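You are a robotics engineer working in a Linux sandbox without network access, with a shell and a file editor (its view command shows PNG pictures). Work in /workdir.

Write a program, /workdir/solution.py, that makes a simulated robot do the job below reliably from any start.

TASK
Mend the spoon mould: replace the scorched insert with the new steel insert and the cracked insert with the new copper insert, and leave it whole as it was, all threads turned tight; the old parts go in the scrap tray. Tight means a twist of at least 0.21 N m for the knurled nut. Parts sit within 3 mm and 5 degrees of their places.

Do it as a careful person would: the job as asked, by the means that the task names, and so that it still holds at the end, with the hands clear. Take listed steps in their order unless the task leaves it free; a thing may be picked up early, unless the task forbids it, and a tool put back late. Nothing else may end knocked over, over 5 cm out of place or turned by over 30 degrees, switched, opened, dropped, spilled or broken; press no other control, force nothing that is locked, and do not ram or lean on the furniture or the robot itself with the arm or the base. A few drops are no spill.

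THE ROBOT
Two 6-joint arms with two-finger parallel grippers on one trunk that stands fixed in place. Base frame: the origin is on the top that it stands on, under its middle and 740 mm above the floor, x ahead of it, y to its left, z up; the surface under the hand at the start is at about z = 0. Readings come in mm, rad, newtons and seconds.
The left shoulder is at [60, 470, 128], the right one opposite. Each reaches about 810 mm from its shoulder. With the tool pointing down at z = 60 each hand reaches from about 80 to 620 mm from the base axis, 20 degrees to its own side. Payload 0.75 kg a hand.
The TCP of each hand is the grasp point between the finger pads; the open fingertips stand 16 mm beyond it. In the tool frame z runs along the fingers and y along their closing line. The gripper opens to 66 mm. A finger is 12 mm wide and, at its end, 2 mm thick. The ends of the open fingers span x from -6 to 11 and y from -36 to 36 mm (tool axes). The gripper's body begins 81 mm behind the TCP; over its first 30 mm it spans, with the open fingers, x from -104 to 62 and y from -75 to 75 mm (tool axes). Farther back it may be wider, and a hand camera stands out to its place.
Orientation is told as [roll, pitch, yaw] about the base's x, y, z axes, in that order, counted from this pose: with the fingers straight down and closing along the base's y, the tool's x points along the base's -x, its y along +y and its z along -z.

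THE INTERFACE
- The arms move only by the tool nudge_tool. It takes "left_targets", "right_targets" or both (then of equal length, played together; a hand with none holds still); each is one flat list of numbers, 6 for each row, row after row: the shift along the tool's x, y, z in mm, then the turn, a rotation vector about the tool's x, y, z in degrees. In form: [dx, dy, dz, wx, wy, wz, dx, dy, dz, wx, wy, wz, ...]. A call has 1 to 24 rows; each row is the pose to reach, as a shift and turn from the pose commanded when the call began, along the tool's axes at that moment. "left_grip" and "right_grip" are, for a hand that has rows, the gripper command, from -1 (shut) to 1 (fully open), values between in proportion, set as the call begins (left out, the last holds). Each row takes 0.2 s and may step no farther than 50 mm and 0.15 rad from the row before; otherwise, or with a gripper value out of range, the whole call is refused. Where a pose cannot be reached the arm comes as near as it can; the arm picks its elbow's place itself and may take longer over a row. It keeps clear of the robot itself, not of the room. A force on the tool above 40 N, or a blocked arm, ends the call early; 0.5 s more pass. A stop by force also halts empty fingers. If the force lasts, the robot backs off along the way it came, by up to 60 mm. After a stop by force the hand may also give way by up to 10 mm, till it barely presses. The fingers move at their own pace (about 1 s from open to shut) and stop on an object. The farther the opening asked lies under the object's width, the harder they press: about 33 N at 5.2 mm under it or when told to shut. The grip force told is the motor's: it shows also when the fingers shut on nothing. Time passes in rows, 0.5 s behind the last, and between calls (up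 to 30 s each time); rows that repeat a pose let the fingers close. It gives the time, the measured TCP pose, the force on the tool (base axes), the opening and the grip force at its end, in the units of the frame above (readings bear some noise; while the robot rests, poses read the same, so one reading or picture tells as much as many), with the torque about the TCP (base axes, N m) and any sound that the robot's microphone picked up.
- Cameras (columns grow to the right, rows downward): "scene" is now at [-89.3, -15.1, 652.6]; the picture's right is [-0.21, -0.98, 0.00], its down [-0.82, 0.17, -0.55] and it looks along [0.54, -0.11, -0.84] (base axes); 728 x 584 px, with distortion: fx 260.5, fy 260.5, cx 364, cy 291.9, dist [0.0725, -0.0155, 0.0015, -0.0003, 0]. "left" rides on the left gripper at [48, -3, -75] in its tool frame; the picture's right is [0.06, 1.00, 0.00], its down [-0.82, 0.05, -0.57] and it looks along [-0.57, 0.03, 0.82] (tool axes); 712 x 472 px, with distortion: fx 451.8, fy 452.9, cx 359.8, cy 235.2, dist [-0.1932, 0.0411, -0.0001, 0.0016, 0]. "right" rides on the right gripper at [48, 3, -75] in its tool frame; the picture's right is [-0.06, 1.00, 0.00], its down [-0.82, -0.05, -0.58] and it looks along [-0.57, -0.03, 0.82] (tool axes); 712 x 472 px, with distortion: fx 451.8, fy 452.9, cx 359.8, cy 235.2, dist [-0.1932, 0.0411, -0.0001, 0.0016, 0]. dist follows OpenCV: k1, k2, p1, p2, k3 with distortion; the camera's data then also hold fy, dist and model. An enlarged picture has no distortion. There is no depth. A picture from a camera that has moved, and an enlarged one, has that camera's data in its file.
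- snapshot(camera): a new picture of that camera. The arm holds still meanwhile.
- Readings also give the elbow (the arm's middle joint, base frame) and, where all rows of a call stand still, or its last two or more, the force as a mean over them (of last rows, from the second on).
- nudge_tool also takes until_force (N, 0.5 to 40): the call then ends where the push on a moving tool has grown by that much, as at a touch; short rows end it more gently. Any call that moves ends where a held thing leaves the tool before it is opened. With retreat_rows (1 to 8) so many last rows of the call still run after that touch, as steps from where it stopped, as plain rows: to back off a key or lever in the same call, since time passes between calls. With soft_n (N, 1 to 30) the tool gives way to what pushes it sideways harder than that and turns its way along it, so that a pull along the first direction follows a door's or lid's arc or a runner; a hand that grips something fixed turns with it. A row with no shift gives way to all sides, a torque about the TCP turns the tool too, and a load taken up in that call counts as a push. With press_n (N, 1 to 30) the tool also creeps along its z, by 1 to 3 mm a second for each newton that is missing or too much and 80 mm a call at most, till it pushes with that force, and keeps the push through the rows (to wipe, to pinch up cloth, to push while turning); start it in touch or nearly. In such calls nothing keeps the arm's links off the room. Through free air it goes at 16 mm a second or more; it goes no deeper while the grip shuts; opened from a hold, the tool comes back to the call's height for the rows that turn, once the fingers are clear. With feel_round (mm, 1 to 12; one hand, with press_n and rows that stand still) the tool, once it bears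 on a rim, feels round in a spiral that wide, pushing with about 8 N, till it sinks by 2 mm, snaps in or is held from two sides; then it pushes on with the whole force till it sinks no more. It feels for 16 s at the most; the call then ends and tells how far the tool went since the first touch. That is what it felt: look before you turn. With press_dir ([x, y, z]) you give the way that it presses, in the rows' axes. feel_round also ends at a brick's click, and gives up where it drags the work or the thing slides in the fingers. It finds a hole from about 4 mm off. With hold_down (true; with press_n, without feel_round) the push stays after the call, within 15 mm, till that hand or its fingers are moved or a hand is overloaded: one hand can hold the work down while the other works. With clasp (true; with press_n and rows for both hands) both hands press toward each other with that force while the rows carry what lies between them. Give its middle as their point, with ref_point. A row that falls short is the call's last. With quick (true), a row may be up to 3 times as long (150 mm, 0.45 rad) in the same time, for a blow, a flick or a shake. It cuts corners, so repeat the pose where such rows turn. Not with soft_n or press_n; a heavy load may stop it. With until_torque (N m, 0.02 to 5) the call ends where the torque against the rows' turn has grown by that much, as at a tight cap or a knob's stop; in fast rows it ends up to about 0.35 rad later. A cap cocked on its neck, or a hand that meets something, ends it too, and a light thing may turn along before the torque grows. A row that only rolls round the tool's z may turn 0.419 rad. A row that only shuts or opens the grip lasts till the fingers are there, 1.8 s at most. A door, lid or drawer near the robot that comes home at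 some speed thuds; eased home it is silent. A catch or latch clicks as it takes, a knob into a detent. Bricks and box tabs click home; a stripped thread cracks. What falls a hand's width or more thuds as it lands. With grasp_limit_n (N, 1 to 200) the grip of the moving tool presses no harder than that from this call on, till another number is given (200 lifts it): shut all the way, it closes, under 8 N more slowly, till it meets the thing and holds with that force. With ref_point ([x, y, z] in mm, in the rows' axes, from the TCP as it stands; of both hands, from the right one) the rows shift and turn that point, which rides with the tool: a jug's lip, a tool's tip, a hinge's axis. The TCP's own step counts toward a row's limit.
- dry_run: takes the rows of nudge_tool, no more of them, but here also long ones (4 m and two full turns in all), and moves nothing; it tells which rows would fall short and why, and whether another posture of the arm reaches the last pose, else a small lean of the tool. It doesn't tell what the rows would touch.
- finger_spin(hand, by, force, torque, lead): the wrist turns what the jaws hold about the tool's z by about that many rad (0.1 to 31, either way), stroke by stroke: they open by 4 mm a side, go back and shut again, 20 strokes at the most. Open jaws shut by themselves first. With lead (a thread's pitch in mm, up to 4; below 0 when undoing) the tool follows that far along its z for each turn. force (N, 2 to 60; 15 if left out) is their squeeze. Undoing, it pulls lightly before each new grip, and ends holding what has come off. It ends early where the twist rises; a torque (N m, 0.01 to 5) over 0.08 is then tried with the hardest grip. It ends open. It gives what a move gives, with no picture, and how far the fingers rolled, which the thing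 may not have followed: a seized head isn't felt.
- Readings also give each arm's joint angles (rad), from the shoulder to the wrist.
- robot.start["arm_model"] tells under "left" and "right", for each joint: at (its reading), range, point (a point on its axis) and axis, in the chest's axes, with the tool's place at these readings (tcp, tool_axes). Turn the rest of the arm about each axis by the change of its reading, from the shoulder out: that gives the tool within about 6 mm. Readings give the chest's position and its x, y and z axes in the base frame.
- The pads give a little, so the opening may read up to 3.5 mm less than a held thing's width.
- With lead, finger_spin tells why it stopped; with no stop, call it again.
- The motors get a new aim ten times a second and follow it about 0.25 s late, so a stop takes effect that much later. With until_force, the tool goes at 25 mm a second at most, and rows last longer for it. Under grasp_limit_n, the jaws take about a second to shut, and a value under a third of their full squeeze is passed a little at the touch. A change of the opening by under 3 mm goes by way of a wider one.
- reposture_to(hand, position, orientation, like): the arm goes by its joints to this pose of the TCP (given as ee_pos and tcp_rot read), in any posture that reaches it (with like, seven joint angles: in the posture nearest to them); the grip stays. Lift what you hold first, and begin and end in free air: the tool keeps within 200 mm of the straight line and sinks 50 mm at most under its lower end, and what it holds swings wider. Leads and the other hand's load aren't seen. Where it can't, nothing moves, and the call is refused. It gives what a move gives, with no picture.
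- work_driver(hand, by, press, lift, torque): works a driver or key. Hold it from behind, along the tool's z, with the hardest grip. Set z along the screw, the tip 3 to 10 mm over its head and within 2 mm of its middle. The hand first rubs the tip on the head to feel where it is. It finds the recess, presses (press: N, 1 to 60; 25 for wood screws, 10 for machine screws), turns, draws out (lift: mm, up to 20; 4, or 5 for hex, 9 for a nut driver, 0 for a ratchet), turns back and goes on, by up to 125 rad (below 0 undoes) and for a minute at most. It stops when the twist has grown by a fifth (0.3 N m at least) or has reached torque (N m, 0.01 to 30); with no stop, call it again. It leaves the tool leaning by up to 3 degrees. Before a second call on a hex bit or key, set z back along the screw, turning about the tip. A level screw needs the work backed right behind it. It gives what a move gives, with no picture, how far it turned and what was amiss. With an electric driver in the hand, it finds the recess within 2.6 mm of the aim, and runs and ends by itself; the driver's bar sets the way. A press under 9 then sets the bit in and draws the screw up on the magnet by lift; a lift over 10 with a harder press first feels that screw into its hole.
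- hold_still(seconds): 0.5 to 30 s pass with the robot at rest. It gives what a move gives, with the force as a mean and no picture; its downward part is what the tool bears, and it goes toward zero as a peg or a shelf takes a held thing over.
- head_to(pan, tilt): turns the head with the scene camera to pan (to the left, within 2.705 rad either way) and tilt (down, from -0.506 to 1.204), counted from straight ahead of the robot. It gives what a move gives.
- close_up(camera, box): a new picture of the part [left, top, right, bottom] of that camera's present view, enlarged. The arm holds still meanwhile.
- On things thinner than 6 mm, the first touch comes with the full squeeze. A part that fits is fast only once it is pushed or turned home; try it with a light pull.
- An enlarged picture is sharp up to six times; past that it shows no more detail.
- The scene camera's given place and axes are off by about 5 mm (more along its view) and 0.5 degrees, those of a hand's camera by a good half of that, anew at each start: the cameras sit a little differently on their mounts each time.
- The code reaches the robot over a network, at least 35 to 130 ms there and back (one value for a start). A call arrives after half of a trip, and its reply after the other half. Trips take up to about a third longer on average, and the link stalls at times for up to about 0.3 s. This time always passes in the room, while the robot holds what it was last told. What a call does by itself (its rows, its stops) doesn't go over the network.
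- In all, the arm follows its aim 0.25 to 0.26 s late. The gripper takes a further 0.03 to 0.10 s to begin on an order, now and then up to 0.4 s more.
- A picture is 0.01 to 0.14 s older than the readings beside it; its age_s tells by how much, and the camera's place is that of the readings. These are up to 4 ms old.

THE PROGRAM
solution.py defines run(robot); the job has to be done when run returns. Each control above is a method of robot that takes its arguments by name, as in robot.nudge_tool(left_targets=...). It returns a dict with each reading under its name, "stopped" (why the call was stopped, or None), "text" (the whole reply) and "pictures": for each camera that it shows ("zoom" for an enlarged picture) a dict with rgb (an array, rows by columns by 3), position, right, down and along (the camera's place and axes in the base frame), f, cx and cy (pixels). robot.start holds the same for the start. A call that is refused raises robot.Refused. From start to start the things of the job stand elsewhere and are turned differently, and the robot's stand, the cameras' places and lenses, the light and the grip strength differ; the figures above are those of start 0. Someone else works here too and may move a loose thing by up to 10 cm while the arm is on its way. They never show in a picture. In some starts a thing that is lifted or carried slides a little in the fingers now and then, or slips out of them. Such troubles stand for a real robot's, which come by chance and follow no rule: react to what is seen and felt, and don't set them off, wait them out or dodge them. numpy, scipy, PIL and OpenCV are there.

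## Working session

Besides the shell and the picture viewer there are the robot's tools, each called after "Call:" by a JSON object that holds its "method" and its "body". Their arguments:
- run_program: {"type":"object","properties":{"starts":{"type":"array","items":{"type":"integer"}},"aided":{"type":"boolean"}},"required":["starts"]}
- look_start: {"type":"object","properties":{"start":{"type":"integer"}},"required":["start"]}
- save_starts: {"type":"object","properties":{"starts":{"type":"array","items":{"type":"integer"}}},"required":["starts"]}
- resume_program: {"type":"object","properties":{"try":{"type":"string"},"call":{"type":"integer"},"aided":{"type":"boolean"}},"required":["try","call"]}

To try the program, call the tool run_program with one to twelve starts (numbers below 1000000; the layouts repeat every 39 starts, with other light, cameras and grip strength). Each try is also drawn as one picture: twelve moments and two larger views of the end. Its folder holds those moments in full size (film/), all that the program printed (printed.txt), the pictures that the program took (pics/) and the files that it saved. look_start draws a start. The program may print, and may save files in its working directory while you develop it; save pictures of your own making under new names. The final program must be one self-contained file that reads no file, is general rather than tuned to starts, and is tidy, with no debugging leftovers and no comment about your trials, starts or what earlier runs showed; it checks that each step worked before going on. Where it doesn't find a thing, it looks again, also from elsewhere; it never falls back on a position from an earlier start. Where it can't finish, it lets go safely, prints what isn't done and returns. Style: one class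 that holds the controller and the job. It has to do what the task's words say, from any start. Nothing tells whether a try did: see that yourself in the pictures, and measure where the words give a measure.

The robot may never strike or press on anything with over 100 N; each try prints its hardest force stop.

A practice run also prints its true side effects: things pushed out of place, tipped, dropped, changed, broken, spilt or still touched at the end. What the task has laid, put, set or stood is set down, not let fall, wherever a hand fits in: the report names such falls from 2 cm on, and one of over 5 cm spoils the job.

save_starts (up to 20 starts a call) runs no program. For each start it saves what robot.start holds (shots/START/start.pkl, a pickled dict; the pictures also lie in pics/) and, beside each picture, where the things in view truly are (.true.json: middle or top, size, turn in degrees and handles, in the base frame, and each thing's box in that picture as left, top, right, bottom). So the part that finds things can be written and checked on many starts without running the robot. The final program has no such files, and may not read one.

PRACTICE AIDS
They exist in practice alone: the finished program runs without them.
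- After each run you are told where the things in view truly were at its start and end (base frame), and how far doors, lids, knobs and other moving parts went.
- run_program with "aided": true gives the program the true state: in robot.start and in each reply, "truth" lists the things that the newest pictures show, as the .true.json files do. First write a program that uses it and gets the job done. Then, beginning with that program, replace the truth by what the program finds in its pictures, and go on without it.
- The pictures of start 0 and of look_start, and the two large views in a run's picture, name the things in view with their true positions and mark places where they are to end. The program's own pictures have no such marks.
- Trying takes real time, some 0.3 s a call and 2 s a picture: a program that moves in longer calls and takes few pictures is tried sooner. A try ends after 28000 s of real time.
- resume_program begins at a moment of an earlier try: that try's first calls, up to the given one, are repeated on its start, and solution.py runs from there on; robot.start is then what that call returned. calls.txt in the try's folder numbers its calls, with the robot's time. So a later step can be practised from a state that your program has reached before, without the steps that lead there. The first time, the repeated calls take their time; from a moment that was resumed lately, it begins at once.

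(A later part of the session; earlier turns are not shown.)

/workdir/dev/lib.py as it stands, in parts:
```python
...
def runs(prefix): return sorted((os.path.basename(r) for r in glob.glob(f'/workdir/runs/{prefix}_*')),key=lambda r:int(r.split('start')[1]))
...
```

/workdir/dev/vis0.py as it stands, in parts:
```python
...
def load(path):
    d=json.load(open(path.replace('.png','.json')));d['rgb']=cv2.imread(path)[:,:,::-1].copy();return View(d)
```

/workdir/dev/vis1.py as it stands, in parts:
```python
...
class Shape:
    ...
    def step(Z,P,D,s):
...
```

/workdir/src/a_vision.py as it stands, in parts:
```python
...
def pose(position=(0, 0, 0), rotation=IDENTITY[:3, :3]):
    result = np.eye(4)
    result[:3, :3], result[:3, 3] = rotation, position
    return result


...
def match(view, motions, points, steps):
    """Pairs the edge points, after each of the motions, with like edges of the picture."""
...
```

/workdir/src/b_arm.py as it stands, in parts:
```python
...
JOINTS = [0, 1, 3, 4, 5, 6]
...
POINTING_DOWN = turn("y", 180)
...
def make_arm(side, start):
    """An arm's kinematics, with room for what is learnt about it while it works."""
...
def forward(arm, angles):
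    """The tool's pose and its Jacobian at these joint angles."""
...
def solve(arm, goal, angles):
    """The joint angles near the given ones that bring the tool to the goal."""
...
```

```bash
cd /workdir && cat > dev/t9.py <<'EOF'
exec(open('/workdir/dev/lib.py').read())
import re
st=pickle.load(open('/workdir/shots/6/start.pkl','rb'))
for run in runs('016'):
    L=pickle.load(open(f'/workdir/runs/{run}/log.pkl','rb'))['log']; s=int(run.split('start')[1]); st=pickle.load(open(f'/workdir/shots/{s}/start.pkl','rb'))
    arm=make_arm('right',st)
    def rd(r): return pose(r['right_ee_pos'],Rotation.from_euler('xyz',r['right_tcp_rot']).as_matrix())@POINTING_DOWN
    aim=rd(st); rec={}
    for i,(n,k,r) in enumerate(L):
        if n!='nudge_tool': continue
        if 'right_targets' in k: row=np.array(k['right_targets'][-6:]); aim=aim@pose(row[:3],Rotation.from_rotvec(np.radians(row[3:])).as_matrix())
        q=solve(arm,rd(r),np.array(r['right_joint angles'])[JOINTS]); rec[i+1]=(q,solve(arm,aim,q)-q,r)
    for line in open(f'/workdir/runs/{run}/log.txt'):
        if '=====' in line: step=line.split('=====')[1].split('real')[0].strip()
        m=re.match(r'\s*(\d+).*feel \w+ plan \[([^\]]*)\]',line)
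        if m and float(m[2].split()[0])>0:
            n=int(m[1]); c=len(m[2].split())
            if 'right_targets' not in L[n-1][1]: continue
            q,e,r=rec[n]; J=forward(arm,q)[1]
            print(s,step[:22].ljust(22),'Jz',J[2,1:5].round(),'e0',(rec[n-c][1]*1000)[1:5],'e',(e*1000)[1:5],'dq',((q-rec[n-c][0])*1000)[1:5].round(),'F',r['right_wrist_force'])
EOF
python dev/t9.py | sed 's/  */ /g' | grep -v 'taking off the [lr]. *' | head -40;  python dev/t9.py | sed 's/  */ /g' | grep 'taking off the \(left\|right\)' | head -5
```

```text
2 4 taking off the sprue Jz [-487. -293. -3. -5.] e0 [-3.1 8.3 17.7 -6.3] e [-51.1 -9.9 16.4 16.3] dq [ -2. -44. -1. 68.] F [3.8, 7.0, -15.9]
3 4 taking off the sprue Jz [-446. -290. 12. 0.] e0 [ 6.8 4.9 4.3 -7.1] e [-46.2 -13.9 5.1 5.2] dq [-33. -92. -1. 151.] F [1.1, 1.4, -12.9]
3 7 scrapping the scorch Jz [-476. -284. 7. -1.] e0 [ 2.2 3.6 4.4 -4.8] e [-43.5 -8.9 6.2 1.8] dq [ -1. -33. -3. 66.] F [-0.1, -0.4, -11.6]
6 4 taking off the sprue Jz [-379. -276. 14. 6.] e0 [ 7.4 1. 15.9 -1.8] e [-42.5 -14.7 13.7 6.2] dq [-40. -89. 0. 160.] F [1.4, 1.7, -13.9]
6 7 scrapping the scorch Jz [-415. -270. 12. 2.] e0 [ 3.9 -0.8 14.9 -0.8] e [-43.8 -13.5 8.2 2.2] dq [-15. -34. 3. 74.] F [0.5, 2.0, -12.0]
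6 8 fitting the steel in Jz [-551. -295. 17. 1.] e0 [-23.9 6.3 15. -6.6] e [-37.7 -13.6 15.3 6.8] dq [ -1. -19. -0. 40.] F [-2.4, -4.5, -7.5]
6 9 scrapping the cracke Jz [-345. -266. 10. -3.] e0 [-26.5 -1.9 13.7 1. ] e [-39.4 -8.2 16. -0.2] dq [-35. -36. -0. 81.] F [1.7, 1.3, -11.9]
6 10 fitting the copper Jz [-546. -292. 16. 4.] e0 [-26.5 -1.6 15.7 3.8] e [-63.3 -9.1 13.1 1.4] dq [ -1. -25. -0. 50.] F [0.8, 2.2, -9.7]
6 11 fitting the retaine Jz [-255. -230. 9. -2.] e0 [-26. -3.7 19.5 -0.9] e [-36.9 -12. 21.2 3.9] dq [-39. -24. -0. 76.] F [0.5, 2.1, -13.0]
6 12 fitting the sprue p Jz [-323. -234. 10. 2.] e0 [-13.5 -2.2 17. -3.6] e [-40.7 -17.5 24.1 9.6] dq [-29. -13. -6. 55.] F [0.4, 1.7, -14.9]
6 13 fitting the left nu Jz [-511. -284. 18. 3.] e0 [ 4.8 -1.1 10.6 0.2] e [-42.9 -7.5 11.5 2.1] dq [-17. -20. 1. 45.] F [2.4, 3.0, -7.5]
6 14 fitting the right n Jz [-370. -251. 12. 1.] e0 [-10.1 -3.8 12.1 -2.4] e [-24.9 -13.2 9.7 8.3] dq [-40. -20. -1. 51.] F [0.7, 0.1, -6.9]
8 4 taking off the sprue Jz [-464. -275. 1. 13.] e0 [ 6.8 8.9 1.5 -8.6] e [-50.2 -10.7 6.5 6.7] dq [ -0. -50. -5. 76.] F [1.2, 2.3, -15.4]
17 4 taking off the sprue Jz [-463. -274. 1. 14.] e0 [-10.9 -7.2 16.8 -0.6] e [-49.9 -12.3 16.5 10.7] dq [ 1. -50. 0. 76.] F [0.7, 1.2, -13.8]
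19 1 making room Jz [-313. -224. -8. 14.] e0 [-22.1 -2.4 15.3 -2.5] e [-31.8 -8.7 14.9 0.9] dq [-28. -22. 1. 62.] F [0.3, 1.3, -11.1]
19 4 taking off the sprue Jz [-468. -275. -8. 14.] e0 [ 4.6 9.9 8.2 -9.7] e [-41. -7.6 5.3 10.9] dq [ 2. -50. 2. 73.] F [2.9, 2.1, -13.5]
2 3 taking off the right Jz [-399. -293. -4. -8.] e0 [-10.9 -0.6 15.4 -1.3] e [-28.8 -11.1 17.7 4.8] dq [-23. -53. -2. 86.] F [1.1, 0.0, -7.4]
3 3 taking off the right Jz [-376. -284. 11. -1.] e0 [-9. 0. 2.5 -3. ] e [-23.1 -10.2 3.3 5.2] dq [-25. -50. 1. 89.] F [0.9, 1.0, -7.1]
6 2 taking off the left Jz [-467. -295. 15. 1.] e0 [-18.3 -2.7 16.2 3.2] e [-37.7 -12.5 12.7 5.7] dq [-23. -56. 3. 81.] F [1.2, 1.7, -6.7]
6 3 taking off the right Jz [-299. -280. 15. 0.] e0 [-7.4 -1.1 13.6 2.9] e [-21.2 -8.1 13. 4.8] dq [-41. -56. 2. 97.] F [1.8, 0.6, -8.1]
8 3 taking off the right Jz [-398. -277. 0. 9.] e0 [-22.6 4. 0.6 1.4] e [-27.8 -6.3 -0.8 0. ] dq [-25. -58. 1. 88.] F [-0.6, -1.3, -8.1]
```

```bash
cd /workdir; ls; ls src dev runs; wc -l src/*; cat src/a_vision.py
```

```text
dev
m.png
pics
runs
shots
solution.py
src
start0
dev:
base.py
build.py
collect.py
ex.py
fing.py
g0.png
g1.png
g2.png
g3.png
geo.py
geo2.py
id1.py
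id2.py
id3.py
id4.py
id5.py
jl.py
kin.py
lay.py
leaf.png
lib.py
m.png
m1.png
mk.sh
mont.py
o0.png
o1.png
o2.png
o4.png
o6.png
ov.png
p0.png
p1.png
show.py
spy.py
stair.py
suffix.py
t1.py
t2.py
t3.py
t4.py
t5.py
t6.py
t7.py
t8.py
t9.py
top.py
vis0.py
vis1.py

runs:
001_start0
003_start0
004_start6
005_start6
006_start6
007_start6
008_start6
009_start6
010_start2
010_start6
011_start0
012_start0
013_start0
014_start1
014_start10
014_start13
014_start17
014_start19
014_start2
014_start3
014_start4
014_start5
014_start7
014_start8
014_start9
015_start19
015_start6
016_start17
016_start19
016_start2
016_start3
016_start6
016_start8

src:
a_vision.py
b_arm.py
c_parts.py
d_control.py
e_job.py
  455 src/a_vision.py
  145 src/b_arm.py
  132 src/c_parts.py
  175 src/d_control.py
  476 src/e_job.py
 1383 total
"""Mends the spoon mould: opens it, changes both inserts and closes it again.

Lengths are in mm and poses are 4 x 4 matrices in the base frame. Things are found by fitting
wire models of them to the edges in the camera pictures. The mould is the reference: each look
at it corrects where the cameras and hands are taken to be.
"""
from types import SimpleNamespace

import cv2
import numpy as np
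from scipy.spatial.transform import Rotation

IDENTITY = np.eye(4)
DIRECTIONS = 12


# ---------------------------------------------------------------- poses

def pose(position=(0, 0, 0), rotation=IDENTITY[:3, :3]):
    result = np.eye(4)
    result[:3, :3], result[:3, 3] = rotation, position
    return result


def shift(x=0, y=0, z=0):
    return pose((x, y, z))


def turn(axis, degrees):
    return pose(rotation=Rotation.from_euler(axis, degrees, degrees=True).as_matrix())


def inverse(place):
    return pose(-place[:3, :3].T @ place[:3, 3], place[:3, :3].T)


def moved(place, points):
    return np.asarray(points, float) @ place[:3, :3].T + place[:3, 3]


def twists(vectors):
    """Poses from rows of shift and rotation vector."""
    result = np.tile(IDENTITY, (len(vectors), 1, 1))
    result[:, :3, :3] = Rotation.from_rotvec(vectors[:, 3:]).as_matrix()
    result[:, :3, 3] = vectors[:, :3]
    return result


def rotation_vector(place):
    return Rotation.from_matrix(place[:3, :3]).as_rotvec()


def difference(goal, place):
    """Shift and rotation vector from a pose to a goal, in the axes that both are given in."""
    return np.r_[goal[:3, 3] - place[:3, 3], rotation_vector(goal @ inverse(place))]


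def yaw_of(place):
    return np.degrees(np.arctan2(place[1, 0], place[0, 0]))


def tilt_of(place):
    return np.degrees(np.arccos(np.clip(place[2, 2], -1, 1)))


def level(place, z):
    """The same place and heading, lying flat at height z."""
    return shift(place[0, 3], place[1, 3], z) @ turn("z", yaw_of(place))


# ---------------------------------------------------------------- wire models

def polyline(corners, z, closed=True):
    points = [(x, y, z) for x, y in corners]
    return list(zip(points, points[1:] + points[:1] if closed else points[1:]))


def rectangle(length, width, x=0):
    return [(x + i * length / 2, j * width / 2) for i, j in ((-1, -1), (1, -1), (1, 1), (-1, 1))]


def circle(radius, x=0, sides=24):
    angles = np.arange(sides) * 2 * np.pi / sides
    return list(zip(x + radius * np.cos(angles), radius * np.sin(angles)))


def prism(corners, low, high):
    uprights = [((x, y, low), (x, y, high)) for x, y in corners]
    return polyline(corners, low) + polyline(corners, high) + uprights


def model(lines, boxes=(), posts=(), drums=()):
    """Points and directions along the edges of a thing, and the solids that can hide edges.

    Boxes are (length, width, low, high, x, y). Drums and posts are upright cylinders given as
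    (radius, low, high, x); of a post the outline counts as an edge as well.
    """
    points, steps = [], []
    for start, end in np.array(lines, float):
        count = max(1, round(np.linalg.norm(end - start) / 1.2))
        points.append(start + np.outer((np.arange(count) + 0.5) / count, end - start))
        steps.append(np.tile((end - start) / count, (count, 1)))
    return SimpleNamespace(points=np.vstack(points), steps=np.vstack(steps), boxes=boxes,
                           posts=posts, cylinders=[*posts, *drums])


def bolster_model():
    lines = prism(rectangle(250, 90), 0, 21) + prism(rectangle(180, 63), 21, 29)
    for side in (-1, 1):
        lines += polyline(rectangle(73.6, 44, 43 * side), 29)
        lines += polyline(circle(4, 102 * side, 12), 21) + polyline(circle(3, 102 * side, 12), 79.5)
    return model(lines, boxes=[(250, 90, 0, 21, 0, 0), (180, 63, 21, 29, 0, 0)],
                 posts=[(4, 21, 78.5, -102), (4, 21, 78.5, 102)])


def insert_model():
    """The spoon's bowl lies toward +x."""
    angles = np.radians(np.linspace(-147.4, 147.4, 30))
    cavity = [*zip(5.3 + 20.5 * np.cos(angles), 13 * np.sin(angles)), (-26, 4.5), (-26, -4.5)]
    lines = prism(rectangle(72, 42), 0, 7) + prism(rectangle(64, 34), 7, 23) + polyline(cavity, 23)
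    return model(lines, boxes=[(72, 42, 0, 7, 0, 0), (64, 34, 7, 23, 0, 0)])


def frame_model():
    lines, boxes = prism(rectangle(240, 56), 0, 16), [(20.3, 56, 0, 16, 0, 0)]
    for side in (-1, 1):
        lines += prism(rectangle(65.7, 36.1, 43 * side), 0, 16)
        lines += polyline(circle(4.75, 102 * side, 16), 16)
        boxes += [(44.15, 56, 0, 16, 97.925 * side, 0), (240, 9.95, 0, 16, 0, 23.025 * side)]
    return model(lines, boxes)


def plate_model():
    lines = prism(rectangle(240, 56), 0, 16)
    for radius, z in ((21, 16), (21, 19.7), (11, 19.7), (11, 25), (6, 25)):
        lines += polyline(circle(radius, sides=36), z)
    for side in (-1, 1):
        lines += polyline(circle(4.75, 102 * side, 16), 16)
    return model(lines, [(240, 56, 0, 16, 0, 0)], posts=[(21, 16, 19.7, 0), (11, 19.7, 25, 0)])


def nut_model():
    lines = polyline(circle(14.7, sides=36), 5) + polyline(circle(14.7, sides=36), 17)
    return model(lines + polyline(circle(4.3, sides=16), 17), drums=[(14.4, 5, 17, 0)])


def tray_model():
    lines, boxes = [], []
    for side in (-1, 1):
        for inset, z in ((0, 30), (3, 30), (0, 0)):
            x, y = side * (65 - inset), side * (85 - inset)
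            lines += [((x, -73, z), (x, 73, z)), ((-53, y, z), (53, y, z))]
        boxes += [(3, 170, 0, 30, 63.5 * side, 0), (130, 3, 0, 30, 0, 83.5 * side)]
    return model(lines, boxes + [(130, 170, 0, 4, 0, 0)])


def fingers_model():
    """Edges of the wide open fingers that the hand camera sees, in the tool frame."""
    lines = []
    for side in (-1, 1):
        lines += [((7.7, 33.15 * side, 16.15), (-0.7, 33.0 * side, 16.25)),
                  ((-1.8, 33.1 * side, 15.0), (-19.1, 37.0 * side, -45)),
                  ((8.6, 35.9 * side, 15.3), (17.2, 51.5 * side, -25))]
    return model(lines)


BOLSTER, INSERT, FRAME, PLATE = bolster_model(), insert_model(), frame_model(), plate_model()
NUT, TRAY, FINGERS = nut_model(), tray_model(), fingers_model()
BOARD = model(polyline(rectangle(620, 190), 6))
GRIPPER = SimpleNamespace(boxes=[(50, 110, -81, 16, 0, 0), (200, 150, -250, -66, -20, 0)], cylinders=[])


def hides(shape, points, eye):
    """Which points the solids of a shape hide from the eye, all in the shape's frame."""
    skin = 0.15
    rays = eye - points
    rays[np.abs(rays) < 1e-9] = 1e-9
    hidden = np.zeros(len(points), bool)
    for length, width, low, high, x, y in shape.boxes:
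        near = ([x - length / 2 + skin, y - width / 2 + skin, low] - points) / rays
        far = ([x + length / 2 - skin, y + width / 2 - skin, high - skin] - points) / rays
        hidden |= (np.maximum(np.minimum(near, far).max(1), 1e-4)
                   < np.minimum(np.maximum(near, far).min(1), 1))
    for radius, low, high, x in shape.cylinders:
        offset = points[:, :2] - [x, 0]
        a, b = (rays[:, :2] ** 2).sum(1), (offset * rays[:, :2]).sum(1)
        root = np.sqrt(np.maximum(b * b - a * ((offset ** 2).sum(1) - (radius - skin) ** 2), 0))
        near, far = (low - points[:, 2]) / rays[:, 2], (high - skin - points[:, 2]) / rays[:, 2]
        enter = np.maximum((-b - root) / a, np.minimum(near, far))
        leave = np.minimum((root - b) / a, np.maximum(near, far))
        hidden |= np.maximum(enter, 1e-4) < np.minimum(leave, 1)
    return hidden


def visible_edges(pieces, eye, screens=()):
    """Edge points and directions of placed shapes that neither they nor the screens hide."""
    points, steps = [], []
    for shape, place in pieces:
        points.append(moved(place, shape.points))
        steps.append(shape.steps @ place[:3, :3].T)
        for radius, low, high, x in shape.posts:
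            toward = moved(inverse(place), eye)[:2] - [x, 0]
            spread = np.arccos(min(1, radius / np.linalg.norm(toward)))
            for angle in np.arctan2(toward[1], toward[0]) + np.array([-spread, spread]):
                side = [(x + radius * np.cos(angle), radius * np.sin(angle), z)
                        for z in np.arange(low + 0.5, high)]
                points.append(moved(place, side))
                steps.append(np.tile(place[:3, 2], (len(side), 1)))
    points, steps = np.vstack(points), np.vstack(steps)
    for shape, place in [*pieces, *screens]:
        seen = ~hides(shape, moved(inverse(place), points), moved(inverse(place), eye))
        points, steps = points[seen], steps[seen]
    return points, steps


# ---------------------------------------------------------------- pictures

def make_view(picture):
    axes = np.array([picture["right"], picture["down"], picture["along"]]).T
    height, width = picture["rgb"].shape[:2]
    return SimpleNamespace(
        rgb=picture["rgb"], width=width, height=height, masked=np.zeros((height, width), bool),
        focal=np.array([picture["f"], picture.get("fy", picture["f"])]),
        centre=np.array([picture["cx"], picture["cy"]]),
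        lens=np.array(picture.get("dist", np.zeros(5)), float),
        pose=pose(picture["position"], Rotation.from_matrix(axes).as_matrix()))


def project(view, points):
    """Pixels of points given in the camera's frame."""
    depth = np.maximum(points[..., 2], 1.0)
    x, y = points[..., 0] / depth, points[..., 1] / depth
    k1, k2, p1, p2, k3 = view.lens
    r2 = np.minimum(x * x + y * y, 2.5)
    gain = 1 + r2 * (k1 + r2 * (k2 + r2 * k3))
    return np.stack([x * gain + 2 * p1 * x * y + p2 * (r2 + 2 * x * x),
                     y * gain + p1 * (r2 + 2 * y * y) + 2 * p2 * x * y], -1) * view.focal + view.centre


def pixels_of(view, points):
    return project(view, moved(inverse(view.pose), points))


def on_plane(view, pixels, z):
    """Where pixels of a picture lie on the level plane at height z."""
    rays = cv2.undistortPoints(((pixels - view.centre) / view.focal)[None], np.eye(3), view.lens)
    rays = np.c_[rays.reshape(-1, 2), np.ones(len(pixels))] @ view.pose[:3, :3].T
    return view.pose[:2, 3] + rays[:, :2] * (z - view.pose[2, 3]) / np.minimum(rays[:, 2:], -1e-3)


def mask_fingers(view, mount, opening):
    outline = np.array([(-23.8, 6.4, -45), (-12.6, 3.3, -14.4), (-1.4, 0.1, 16.2), (8.5, 0.1, 16.2),
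                        (8.5, 2.2, 16.2), (12.6, 11, -4.4), (16.8, 19.9, -25)])
    mask = np.zeros(view.masked.shape, np.uint8)
    for side in (-1, 1):
        pixels = project(view, moved(inverse(mount), (outline + [0, opening / 2, 0]) * [1, side, 1]))
        border = view.width / 2 + side * (view.width / 2 + 50)
        corners = np.vstack([pixels, (border, pixels[-1, 1] - 15), (border, view.height + 50)])
        cv2.fillPoly(mask, [np.round(corners).astype(np.int32)], 1)
    view.masked = cv2.dilate(mask, np.ones((7, 7), np.uint8)) > 0


def find_edges(view):
    """Adds the picture's edge points and, by direction, a map of the one nearest to each pixel."""
    image = cv2.GaussianBlur(255 * (view.rgb.astype(np.float32) / 255) ** 0.7, (0, 0), 1.0)
    gx, gy = cv2.Scharr(image, cv2.CV_32F, 1, 0) / 32, cv2.Scharr(image, cv2.CV_32F, 0, 1) / 32
    xx, xy, yy = (gx * gx).sum(2), (gx * gy).sum(2), (gy * gy).sum(2)
    slope = np.sqrt(((xx + yy) / 2 + np.hypot((xx - yy) / 2, xy)) / 3)
    xx, xy, yy = (cv2.GaussianBlur(part, (0, 0), 1.0) for part in (xx, xy, yy))
    angle = 0.5 * np.arctan2(2 * xy, xx - yy)
    nx, ny = np.cos(angle), np.sin(angle)
    rows, columns = np.indices(slope.shape, np.float32)
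    behind, ahead = (cv2.remap(slope, columns + side * nx, rows + side * ny, cv2.INTER_LINEAR,
                               borderMode=cv2.BORDER_REPLICATE) for side in (-1, 1))
    floor = max(1.1, 3 * np.median(slope))
    ridge = (slope > floor) & (slope >= ahead) & (slope > behind) & ~view.masked
    _, labels, stats, _ = cv2.connectedComponentsWithStats(ridge.astype(np.uint8))
    ridge &= stats[labels, cv2.CC_STAT_AREA] >= 6
    rows, columns = np.nonzero(ridge)
    peak = 0.5 * (behind - ahead)[ridge] / ((behind + ahead - 2 * slope)[ridge] - 1e-6)
    view.normals = np.c_[nx[ridge], ny[ridge]]
    view.edges = np.c_[columns, rows] + peak[:, None] * view.normals
    view.strength = np.sqrt(np.minimum(slope[ridge] / (4 * floor), 1))
    view.nearest = np.zeros((DIRECTIONS, *slope.shape), np.int32)
    for index in range(DIRECTIONS):
        off = (angle[ridge] - index * np.pi / DIRECTIONS + np.pi / 2) % np.pi - np.pi / 2
        chosen = np.flatnonzero(np.abs(off) < np.radians(18))
        if len(chosen):
            seeds = np.ones(slope.shape, np.uint8)
            seeds[rows[chosen], columns[chosen]] = 0
            _, labels = cv2.distanceTransformWithLabels(seeds, cv2.DIST_L2, 5,
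                                                        labelType=cv2.DIST_LABEL_PIXEL)
            view.nearest[index] = chosen[np.clip(labels - 1, 0, len(chosen) - 1)]
    return view


def colour_mask(view, colour):
    hue, saturation, value = cv2.split(cv2.cvtColor(cv2.blur(view.rgb, (3, 3)), cv2.COLOR_RGB2HSV))
    if colour == "black":
        return value < 0.5 * np.median(value)
    if colour == "grey":
        return saturation < 60
    low, high, least = {"blue": (96, 124, 90), "green": (55, 92, 55), "red": (-10, 8, 120),
                        "copper": (4, 19, 50), "brown": (5, 26, 65)}[colour]
    return ((hue.astype(int) - low) % 180 <= high - low) & (saturation > least) & (value > 25)


def colour_share(view, colour, place, size):
    """How much of the middle of the top face of a box of that size has the colour."""
    grid = np.mgrid[-0.38:0.38:19j, -0.34:0.34:9j].reshape(2, -1).T
    pixels = pixels_of(view, moved(place, np.c_[grid, np.ones(len(grid))] * size)).round().astype(int)
    columns, rows = np.clip(pixels, 0, [view.width - 1, view.height - 1]).T
    return colour_mask(view, colour)[rows, columns].mean()


# ---------------------------------------------------------------- fitting models to pictures

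def direction_index(vectors):
    angles = np.arctan2(vectors[..., 1], vectors[..., 0])
    return np.round(angles * DIRECTIONS / np.pi).astype(int) % DIRECTIONS


def thin_out(view, points, steps, count, margin):
    """At most about so many of the edge points, spread evenly over the picture."""
    pixels = project(view, points)
    lengths = np.linalg.norm(project(view, points + steps) - pixels, axis=1)
    inside = (pixels > -margin) & (pixels < np.array([view.width, view.height]) + margin)
    run = np.cumsum(lengths * (inside.all(1) & (points[:, 2] > 20)))
    keep = np.diff(np.floor(np.r_[0, run] / max(2, run.max(initial=0) / count))) > 0
    return points[keep], steps[keep]


def match(view, motions, points, steps):
    """Pairs the edge points, after each of the motions, with like edges of the picture."""
    rotations = motions[:, :3, :3].transpose(0, 2, 1)
    points = points @ rotations + motions[:, None, :3, 3]
    pixels = project(view, points)
    along = project(view, points + 0.2 * steps @ rotations) - pixels
    along /= np.linalg.norm(along, axis=-1, keepdims=True) + 1e-12
    across = np.stack([-along[..., 1], along[..., 0]], -1)
    columns = np.clip(np.round(pixels[..., 0]).astype(int), 0, view.width - 1)
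    rows = np.clip(np.round(pixels[..., 1]).astype(int), 0, view.height - 1)
    seen = ((columns > 2) & (columns < view.width - 3) & (rows > 2) & (rows < view.height - 3)
            & ~view.masked[rows, columns])
    partner = view.nearest[direction_index(across), rows, columns]
    offset = view.edges[partner] - pixels
    miss = (offset * across).sum(-1)
    distance2 = miss ** 2 + np.maximum(np.abs((offset * along).sum(-1)) - 1, 0) ** 2
    return SimpleNamespace(points=points, pixels=pixels, across=across, miss=miss, seen=seen,
                           distance2=distance2, weight=view.strength[partner] * seen)


def fit(view, pieces, pivot, spread, screens=(), tries=2000):
    """The motion that best lays placed shapes onto the picture's edges, and its score (0 to 1).

    The motion is expected to be of the size of spread: three shifts along, and three turns in
    degrees about, the axes of the pivot. Screens are placed shapes that may hide the pieces.
    """
    to_camera = inverse(view.pose)
    axes = to_camera @ pivot
    spread = np.r_[spread[:3], np.radians(spread[3:])]

    def motions(guesses):
        return axes @ twists(guesses * spread) @ inverse(axes)

    def edges(guess, count, margin):
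        motion = view.pose @ motions(guess[None])[0] @ to_camera
        points, steps = visible_edges([(shape, motion @ place) for shape, place in pieces],
                                      view.pose[:3, 3], screens)
        back = to_camera @ inverse(motion)
        return thin_out(view, moved(back, points), steps @ back[:3, :3].T, count, margin)

    def agreement(pairs, width):
        seen = pairs.seen.sum(1)
        total = (pairs.weight * np.exp(-pairs.distance2 / (2 * width ** 2))).sum(1)
        return total / np.maximum(seen, max(20, 0.7 * np.median(seen)))

    def improve(guesses, points, steps, widths):
        for width in widths:
            pairs = match(view, motions(guesses), points, steps)
            slopes = np.stack([((project(view, pairs.points + 0.01 * axis) - pairs.pixels)
                                * pairs.across).sum(-1) * 100 for axis in axes[:3, :3].T], -1)
            levers = (pairs.points - axes[:3, 3]) @ axes[:3, :3] - (guesses * spread)[:, None, :3]
            jacobian = np.concatenate([slopes, np.cross(levers, slopes)], -1) * spread
            weight = pairs.weight / (width + pairs.distance2 / width) ** 2 * min(1, 80 / len(points))
            weighted = (jacobian * weight[..., None]).transpose(0, 2, 1)
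            pull = weighted @ pairs.miss[..., None] - guesses[..., None]
            guesses = guesses + np.linalg.solve(weighted @ jacobian + np.eye(6), pull)[..., 0]
        scores = agreement(pairs, 1.3)
        best = np.argmax(scores - 0.002 * (guesses ** 2).sum(1))
        return guesses[best], scores[best]

    points, steps = edges(np.zeros(6), 320, 40)
    if len(points) < 20 or not len(view.edges):
        return IDENTITY, 0.0
    guesses = np.random.default_rng(0).normal(size=(tries, 6))
    guesses[0] = 0
    rough = np.concatenate([agreement(match(view, motions(batch), points[::2], steps[::2]), 5)
                            for batch in np.array_split(guesses, 1 + tries // 1000)])
    guesses = guesses[np.r_[0, np.argsort(-rough)[:min(30, tries // 20)]]]
    guess, _ = improve(guesses, points, steps, (6, 5, 4, 3, 3, 2.5, 2, 2, 1.5, 1.5, 1.2, 1.2))
    points, steps = edges(guess, 1200, 40)
    if len(points) < 20:
        return IDENTITY, 0.0
    guess, score = improve(guess[None], points, steps, (2, 1.5, 1.2, 1, 1, 0.8, 0.8, 0.8))
    return view.pose @ motions(guess[None])[0] @ to_camera, score


def sweep(view, shape, top, floor, colour, count):
    """Rough poses, best first, of a shape that lies flat near the height floor.

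    Its edges at the height top are slid and turned over those edges of the picture that border
    on the colour.
    """
    on_top = np.abs(shape.points[:, 2] - top) < 0.1
    every = max(1, on_top.sum() // 70)
    points, steps = shape.points[on_top][::every], shape.steps[on_top][::every]
    radius = np.linalg.norm(points[:, :2], axis=1).max()
    cell = max(1.5, radius / 50)
    near = cv2.dilate(colour_mask(view, colour).astype(np.uint8), np.ones((7, 7), np.uint8))
    chosen = near[tuple(np.clip(view.edges.astype(int), 0, None).T[::-1])] > 0
    spots = on_plane(view, view.edges, floor + top)
    along = on_plane(view, view.edges + view.normals[:, ::-1] * [1, -1], floor + top) - spots
    chosen &= (spots > [-100, -620]).all(1) & (spots < [620, 520]).all(1)
    if not chosen.any():
        return []
    spots, directions = spots[chosen], direction_index(along[chosen])
    border = int(radius / cell) + 2
    origin = spots.min(0) - border * cell
    cells = np.round((spots - origin) / cell).astype(int)
    size = cells.max(0) + border + 1
    closeness = []
    for index in range(DIRECTIONS):
        seeds = np.ones(size, np.uint8)
        seeds[tuple(cells[(directions - index + 1) % DIRECTIONS <= 2].T)] = 0
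        closeness.append(np.exp(-np.minimum(cv2.distanceTransform(seeds, cv2.DIST_L2, 3), 9) ** 2 / 3))
    inner = size - 2 * border
    best, best_yaw = np.zeros(inner, np.float32), np.zeros(inner)
    for yaw in np.arange(0, 360 if shape is INSERT else 180, np.degrees(2 * cell / radius)):
        rotation = turn("z", yaw)
        corners = np.round(moved(rotation, points)[:, :2] / cell).astype(int) + border
        total = np.zeros(inner, np.float32)
        for (i, j), index in zip(corners, direction_index(moved(rotation, steps))):
            total += closeness[index][i:i + inner[0], j:j + inner[1]]
        best_yaw[total > best] = yaw
        best = np.maximum(best, total)
    found = []
    for _ in range(count):
        i, j = np.unravel_index(np.argmax(best), best.shape)
        if best[i, j] < 0.3 * len(points):
            break
        found.append(shift(*(origin + (np.array([i, j]) + border) * cell), floor)
                     @ turn("z", best_yaw[i, j]))
        cv2.circle(best, (int(j), int(i)), int(20 / cell), 0, -1)
    return found
```

```bash
cd /workdir; cat src/b_arm.py src/c_parts.py
```

```text
# ---------------------------------------------------------------- the arms

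JOINTS = [0, 1, 3, 4, 5, 6]
SLACK = np.array([2.7, 15.5, 6.0, 2.0, 2.8, 3.2]) / 1000
SCATTER = np.array([1.2, 2.0, 2.0, 2.5, 3.0, 4.0]) / 1000
DOUBT = np.r_[np.radians([0.6, 0.5, 0.6, 1.8, 1.5, 2.4]), 4, 4, 1.5]
STILL = 0.0003
ROLL_LIMIT = 2.92
HAND_LENGTH, WRIST_REACH, TRAVEL_HEIGHT = 200, 588, 132
POINTING_DOWN = turn("y", 180)
FROM_ABOVE = turn("x", 180)


def make_arm(side, start):
    """An arm's kinematics, with room for what is learnt about it while it works."""
    links, chest = start["arm_model"][side], np.array(start["chest position"])
    axes = np.array(links["axis"])[JOINTS]
    sign = 1 if side == "left" else -1
    camera = np.array([[0.0598 * sign, 0.9982, 0], [-0.8169, 0.0489 * sign, -0.5746],
                       [-0.5736, 0.0343 * sign, 0.8184]]).T
    pivots = np.array(links["point"])[JOINTS] + chest
    tool_axes = Rotation.from_matrix(np.array(links["tool_axes"]).T).as_matrix()
    return SimpleNamespace(
        side=side, zero=np.array(links["at"])[JOINTS], limits=np.array(links["range"])[JOINTS],
        axes=axes / np.linalg.norm(axes, axis=1)[:, None], pivots=pivots, shoulder=pivots[1],
        tool=pose(links["tcp"] + chest, tool_axes),
        mount=pose((47.65, -2.9 * sign, -75.6), Rotation.from_matrix(camera).as_matrix()),
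        rest=shift(300, 440 * sign, 220) @ POINTING_DOWN,
        aim=None, angles=None, sag=np.zeros(6), slack=SLACK.copy(),
        empty_sag=None, bias=np.zeros(6), offset=np.zeros(3), calibrated=False, sighted=False,
        resting=False, held=None, in_hand=None)


def forward(arm, angles):
    """The tool's pose and its Jacobian at these joint angles."""
    rotations = Rotation.from_rotvec(arm.axes * (angles - arm.zero)[:, None]).as_matrix()
    place, axes, pivots = IDENTITY, [], []
    for axis, pivot, rotation in zip(arm.axes, arm.pivots, rotations):
        axes.append(place[:3, :3] @ axis)
        pivots.append(moved(place, pivot))
        place = place @ pose(pivot - rotation @ pivot, rotation)
    place = place @ arm.tool
    return place, np.hstack([np.cross(axes, place[:3, 3] - np.array(pivots)), axes]).T


def solve(arm, goal, angles):
    """The joint angles near the given ones that bring the tool to the goal."""
    for _ in range(40):
        place, jacobian = forward(arm, angles)
        step = np.linalg.lstsq(jacobian, difference(goal, place), rcond=None)[0]
        angles = angles + step * min(1, 0.4 / (np.abs(step).max() + 1e-12))
        if np.abs(step).max() < 1e-5:
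            break
    return angles


def wrist_roll(arm, hands):
    """The bearing of upright hands from the shoulder, and their turn from the wrist's middle."""
    toward = hands[..., :2, 3] - arm.shoulder[:2]
    bearing = np.arctan2(toward[..., 1], toward[..., 0])
    return bearing, (np.arctan2(hands[..., 1, 0], hands[..., 0, 0]) - bearing) % (2 * np.pi) - np.pi


def posture(arm, goal):
    """Joint angles for a goal, with the elbow up and the wrist's roll within half a turn."""
    bearing, roll = wrist_roll(arm, goal)
    seed = np.array([bearing * arm.axes[0, 2], 0.3, 1.5, 0, 1.3, roll * np.sign(arm.axes[5, 2])])
    angles = solve(arm, goal, seed)
    angles[5] = (angles[5] + np.pi) % (2 * np.pi) - np.pi
    return angles


def leaned(arm, goal):
    """The goal, with the tool leaning outward as far as the arm needs to reach it."""
    for _ in range(40):
        toward = arm.shoulder - moved(goal, (0, 0, -HAND_LENGTH))
        if np.linalg.norm(toward) < WRIST_REACH:
            break
        axis = np.cross(toward, goal[:3, 2])
        lean = Rotation.from_rotvec(axis / np.linalg.norm(axis) * 0.01).as_matrix()
        goal = pose(goal[:3, 3], lean @ goal[:3, :3])
    return goal


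def distance_from(arm, places):
    return np.linalg.norm(places[..., :2, 3] - arm.shoulder[:2], axis=-1)


def best_step(slopes, miss):
    """The step of joints that promises the least miss, given that any joint that moves scatters."""
    options = []
    for choice in range(1, 64):
        chosen = (choice >> np.arange(6)) % 2 > 0
        step = np.zeros(6)
        step[chosen] = np.linalg.lstsq(slopes[:, chosen], miss, rcond=0.01)[0]
        cost = ((miss - slopes @ step) ** 2).sum() + 0.5 * ((slopes * SCATTER * chosen) ** 2).sum()
        options.append((cost, choice, step))
    return min(options)[2]


def hand_at(arm, angles):
    return shift(*arm.offset) @ forward(arm, angles)[0]


def in_reach(arm, hand):
    """A pose of the hand in the arm's own terms, leaning if it has to."""
    return leaned(arm, shift(*-arm.offset) @ hand)


def off_mast(hand):
    """The nearest pose at which the gripper can turn without meeting the head's mast."""
    distance = np.linalg.norm(hand[:2, 3])
    return shift(*(hand[:2, 3] * max(0, 200 / distance - 1))) @ hand


def plan(arm, goals, pace):
    """Joint angles that take the hand along straight lines through the goals, pace apart."""
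    path = [arm.angles]
    for goal in goals:
        goal = in_reach(arm, goal)
        first, last = path[-1], posture(arm, goal)
        start, slopes = forward(arm, first)
        line, way = goal[:3, 3] - start[:3, 3], last - first
        count = np.ceil(max(np.linalg.norm(line) / pace, np.linalg.norm(slopes[3:] @ way) / 0.1, 0.1))
        shares = np.arange(1, count + 1) / count
        if count > 2 and pace > 10:
            shares = np.r_[0.3 / count, shares[:-1], 1 - 0.4 / count, 1 - 0.1 / count, 1]
        for share in shares:
            between = first + share * way
            place = pose(start[:3, 3] + share * line, forward(arm, between)[0][:3, :3])
            path.append(solve(arm, leaned(arm, place), between))
    return path[1:]


def shoulder_step(arm, angles, rise):
    """The turn of the shoulder alone that raises the tool by that much."""
    return np.eye(6)[1] * rise / forward(arm, angles)[1][2, 1]


def poised(arm, hand, height):
    """The pose above a hand's pose from which the shoulder alone brings it down there."""
    angles = posture(arm, in_reach(arm, hand))
    return hand_at(arm, angles + shoulder_step(arm, angles, height))


# ---------------------------------------------------------------- the parts and room for them

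BOARD_TOP, TRAY_FLOOR = 6, 4
TABLE_VIEWS = [((240, -70, 0), 480), ((270, 130, 0), 300), ((240, -260, 0), 300)]
PITCH, THREAD_LENGTH = 1.25, 8.6
STROKE = PITCH * ROLL_LIMIT / np.pi
AMPLE_ROOM = 25


def make_part(name, shape, colour, seat=None):
    """A loose thing; one with a seat, given in the mould's frame, starts out in it.

    Its entry is the height over the seat at which it first meets the mould.
    """
    size, width, grip, entry = next(values for kind, *values in (
        (NUT, (30, 30, 17), 29, (0, 0, 19), 18.6), (INSERT, (72, 42, 23), 34, (-3, 0, 26), 7),
        (PLATE, (240, 56, 16), 56, (-3, 0, 19.5), 34.6), (FRAME, (240, 56, 16), 56, (-3, 0, 19.5), 50.6),
        (TRAY, (130, 170, 30), 0, (0, 0, 0), 0)) if kind is shape)
    return SimpleNamespace(
        name=name, shape=shape, colour=colour, size=np.array(size, float), width=width, entry=entry,
        opening=min(66, width + 14), grip=shift(*grip) @ FROM_ABOVE, seat=seat,
        seated=seat is not None, place=None, spot=None, arm=None)


def footprint(part):
    x, y = np.meshgrid(*(np.linspace(-side / 2, side / 2, 2 + int(side / 22)) for side in part.size[:2]))
    return np.c_[x.ravel(), y.ravel(), np.zeros(x.size)]


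def hand_outline(opening):
    """Points on the outside of the gripper, in the tool frame."""
    fingers = [(x, opening / 2 + 2 + 0.43 * (16 - z), z) for x in (-6, 11) for z in (16, 6, -6, -20)]
    points = np.array(fingers + [(x, opening / 2 + 42, -30) for x in (-25, 25)]
                      + [(-35, 75, -81), (35, 75, -81), (62, 20, -66), (-80, 25, -81), (-125, 25, -81)])
    return np.vstack([points, points * [1, -1, 1]])


def obstacle(place, half, top, radius=0):
    """An upright block of that half size, grown all round by the radius."""
    return SimpleNamespace(place=level(place, 0), half=np.array(half), top=top, radius=radius)


def blocks_of(part, place):
    """The room that a part takes up, and that which the fingers need beside it."""
    top = place[2, 3] + part.size[2]
    if part.shape is NUT:
        return [obstacle(place, (0, 0), top, 28)]
    return [obstacle(place, part.size[:2] / 2, top), obstacle(place, (12, part.opening / 2 + 10), top)]


def gap(points, block):
    """Level distance of points from an obstacle; below zero within it."""
    beyond = np.abs((points[..., :2] - block.place[:2, 3]) @ block.place[:2, :2]) - block.half
    outside = np.linalg.norm(np.maximum(beyond, 0), axis=-1)
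    return outside + np.minimum(beyond.max(-1), 0) - block.radius


def placed(places, points):
    return points @ places[:, :3, :3].transpose(0, 2, 1) + places[:, None, :3, 3]


def clearance(places, points, blocks):
    """For each of the places, how far these points of a thing stay from the obstacles."""
    points = placed(places, points)
    room = np.full(len(places), np.inf)
    for block in blocks:
        room = np.minimum(room, np.where(points[..., 2] < block.top + 6, gap(points, block), np.inf).min(1))
    return room


def hand_room(arm, hands, opening, blocks):
    """By how much the hand, at each of the poses, is within reach and clear of the obstacles."""
    distance = distance_from(arm, hands)
    spare_roll = 100 * (ROLL_LIMIT - np.abs(wrist_roll(arm, hands)[1]))
    return np.min([3 * (570 - distance), distance - 170, spare_roll,
                   clearance(hands, hand_outline(opening), blocks)], axis=0)


def free_spots(part, holds, blocks, board):
    """Places where the part lies flat and each (arm, grip) can hold it, and the room they leave."""
    x, y, yaw = (values.ravel() for values in np.mgrid[0:420:10, -380:300:10, 0:360:15])
    spots = twists(np.c_[x, y, 0 * x, 0 * x, 0 * x, np.radians(yaw)])
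    spots = spots[(clearance(spots, np.zeros((1, 3)), blocks) > part.size[1] / 2)
                  & np.all([distance_from(arm, spots) < 570 for arm, _ in holds], axis=0)]
    points = placed(spots, footprint(part))
    off_board = gap(points, obstacle(board, (310, 95), BOARD_TOP))
    room = np.minimum(np.maximum(off_board.min(1), -off_board.max(1)) + 5, points[..., 0].min(1) + 30)
    spots[:, 2, 3] = BOARD_TOP * (off_board.max(1) < 0)
    spots, room = spots[room > 12], room[room > 12]
    room = np.minimum(room, clearance(spots, footprint(part), blocks))
    spots, room = spots[room > 0], room[room > 0]
    for arm, grip in holds:
        room = np.minimum(room, hand_room(arm, spots @ grip, part.opening, blocks))
    return spots[room > 0], np.minimum(room[room > 0], AMPLE_ROOM)


def effort(spots, place):
    """A small cost for carrying a part far, or turning it much, from a place to the spots."""
    turning = 1 - spots[:, :2, 0] @ place[:2, 0]
    return 0.015 * np.linalg.norm(spots[:, :2, 3] - place[:2, 3], axis=1) + 0.5 * turning


def best_pair(part, spots, room, place):
    """Two of the spots that leave the most room for two like parts, and that room."""
    costs = effort(spots, place)
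    order = np.argsort(costs - room)[:6000]
    spots, room, costs = spots[order], room[order], costs[order]
    best = -np.inf, None, None, 0
    for first in range(0, len(spots), 1 + len(spots) // 120):
        apart = clearance(spots, footprint(part), blocks_of(part, spots[first]))
        both = np.minimum(np.minimum(room, room[first]), apart + 5)
        worth = both - costs - costs[first]
        second = np.argmax(worth)
        if worth[second] > best[0]:
            best = worth[second], spots[first], spots[second], both[second]
    return best[1:]


def fixed_obstacles(arms, mould, tray, board):
    """The robot, the mould, the tray and the leaflet that leans behind the board."""
    back = np.sign(board[0, 1])
    return [obstacle(IDENTITY, (0, 0), 700, 55), *(obstacle(pose(arm.shoulder), (0, 0), 300, 100) for arm in arms),
            obstacle(mould, (125, 45), 30), obstacle(mould, (120, 28), 86), obstacle(tray, (65, 85), 36),
            obstacle(board @ shift(y=back * 300), (310, 200), 0),
            obstacle(board @ shift(y=back * 380), (310, 200), 300)]


def require(condition, trouble):
    if not condition:
        raise RuntimeError(trouble)
```

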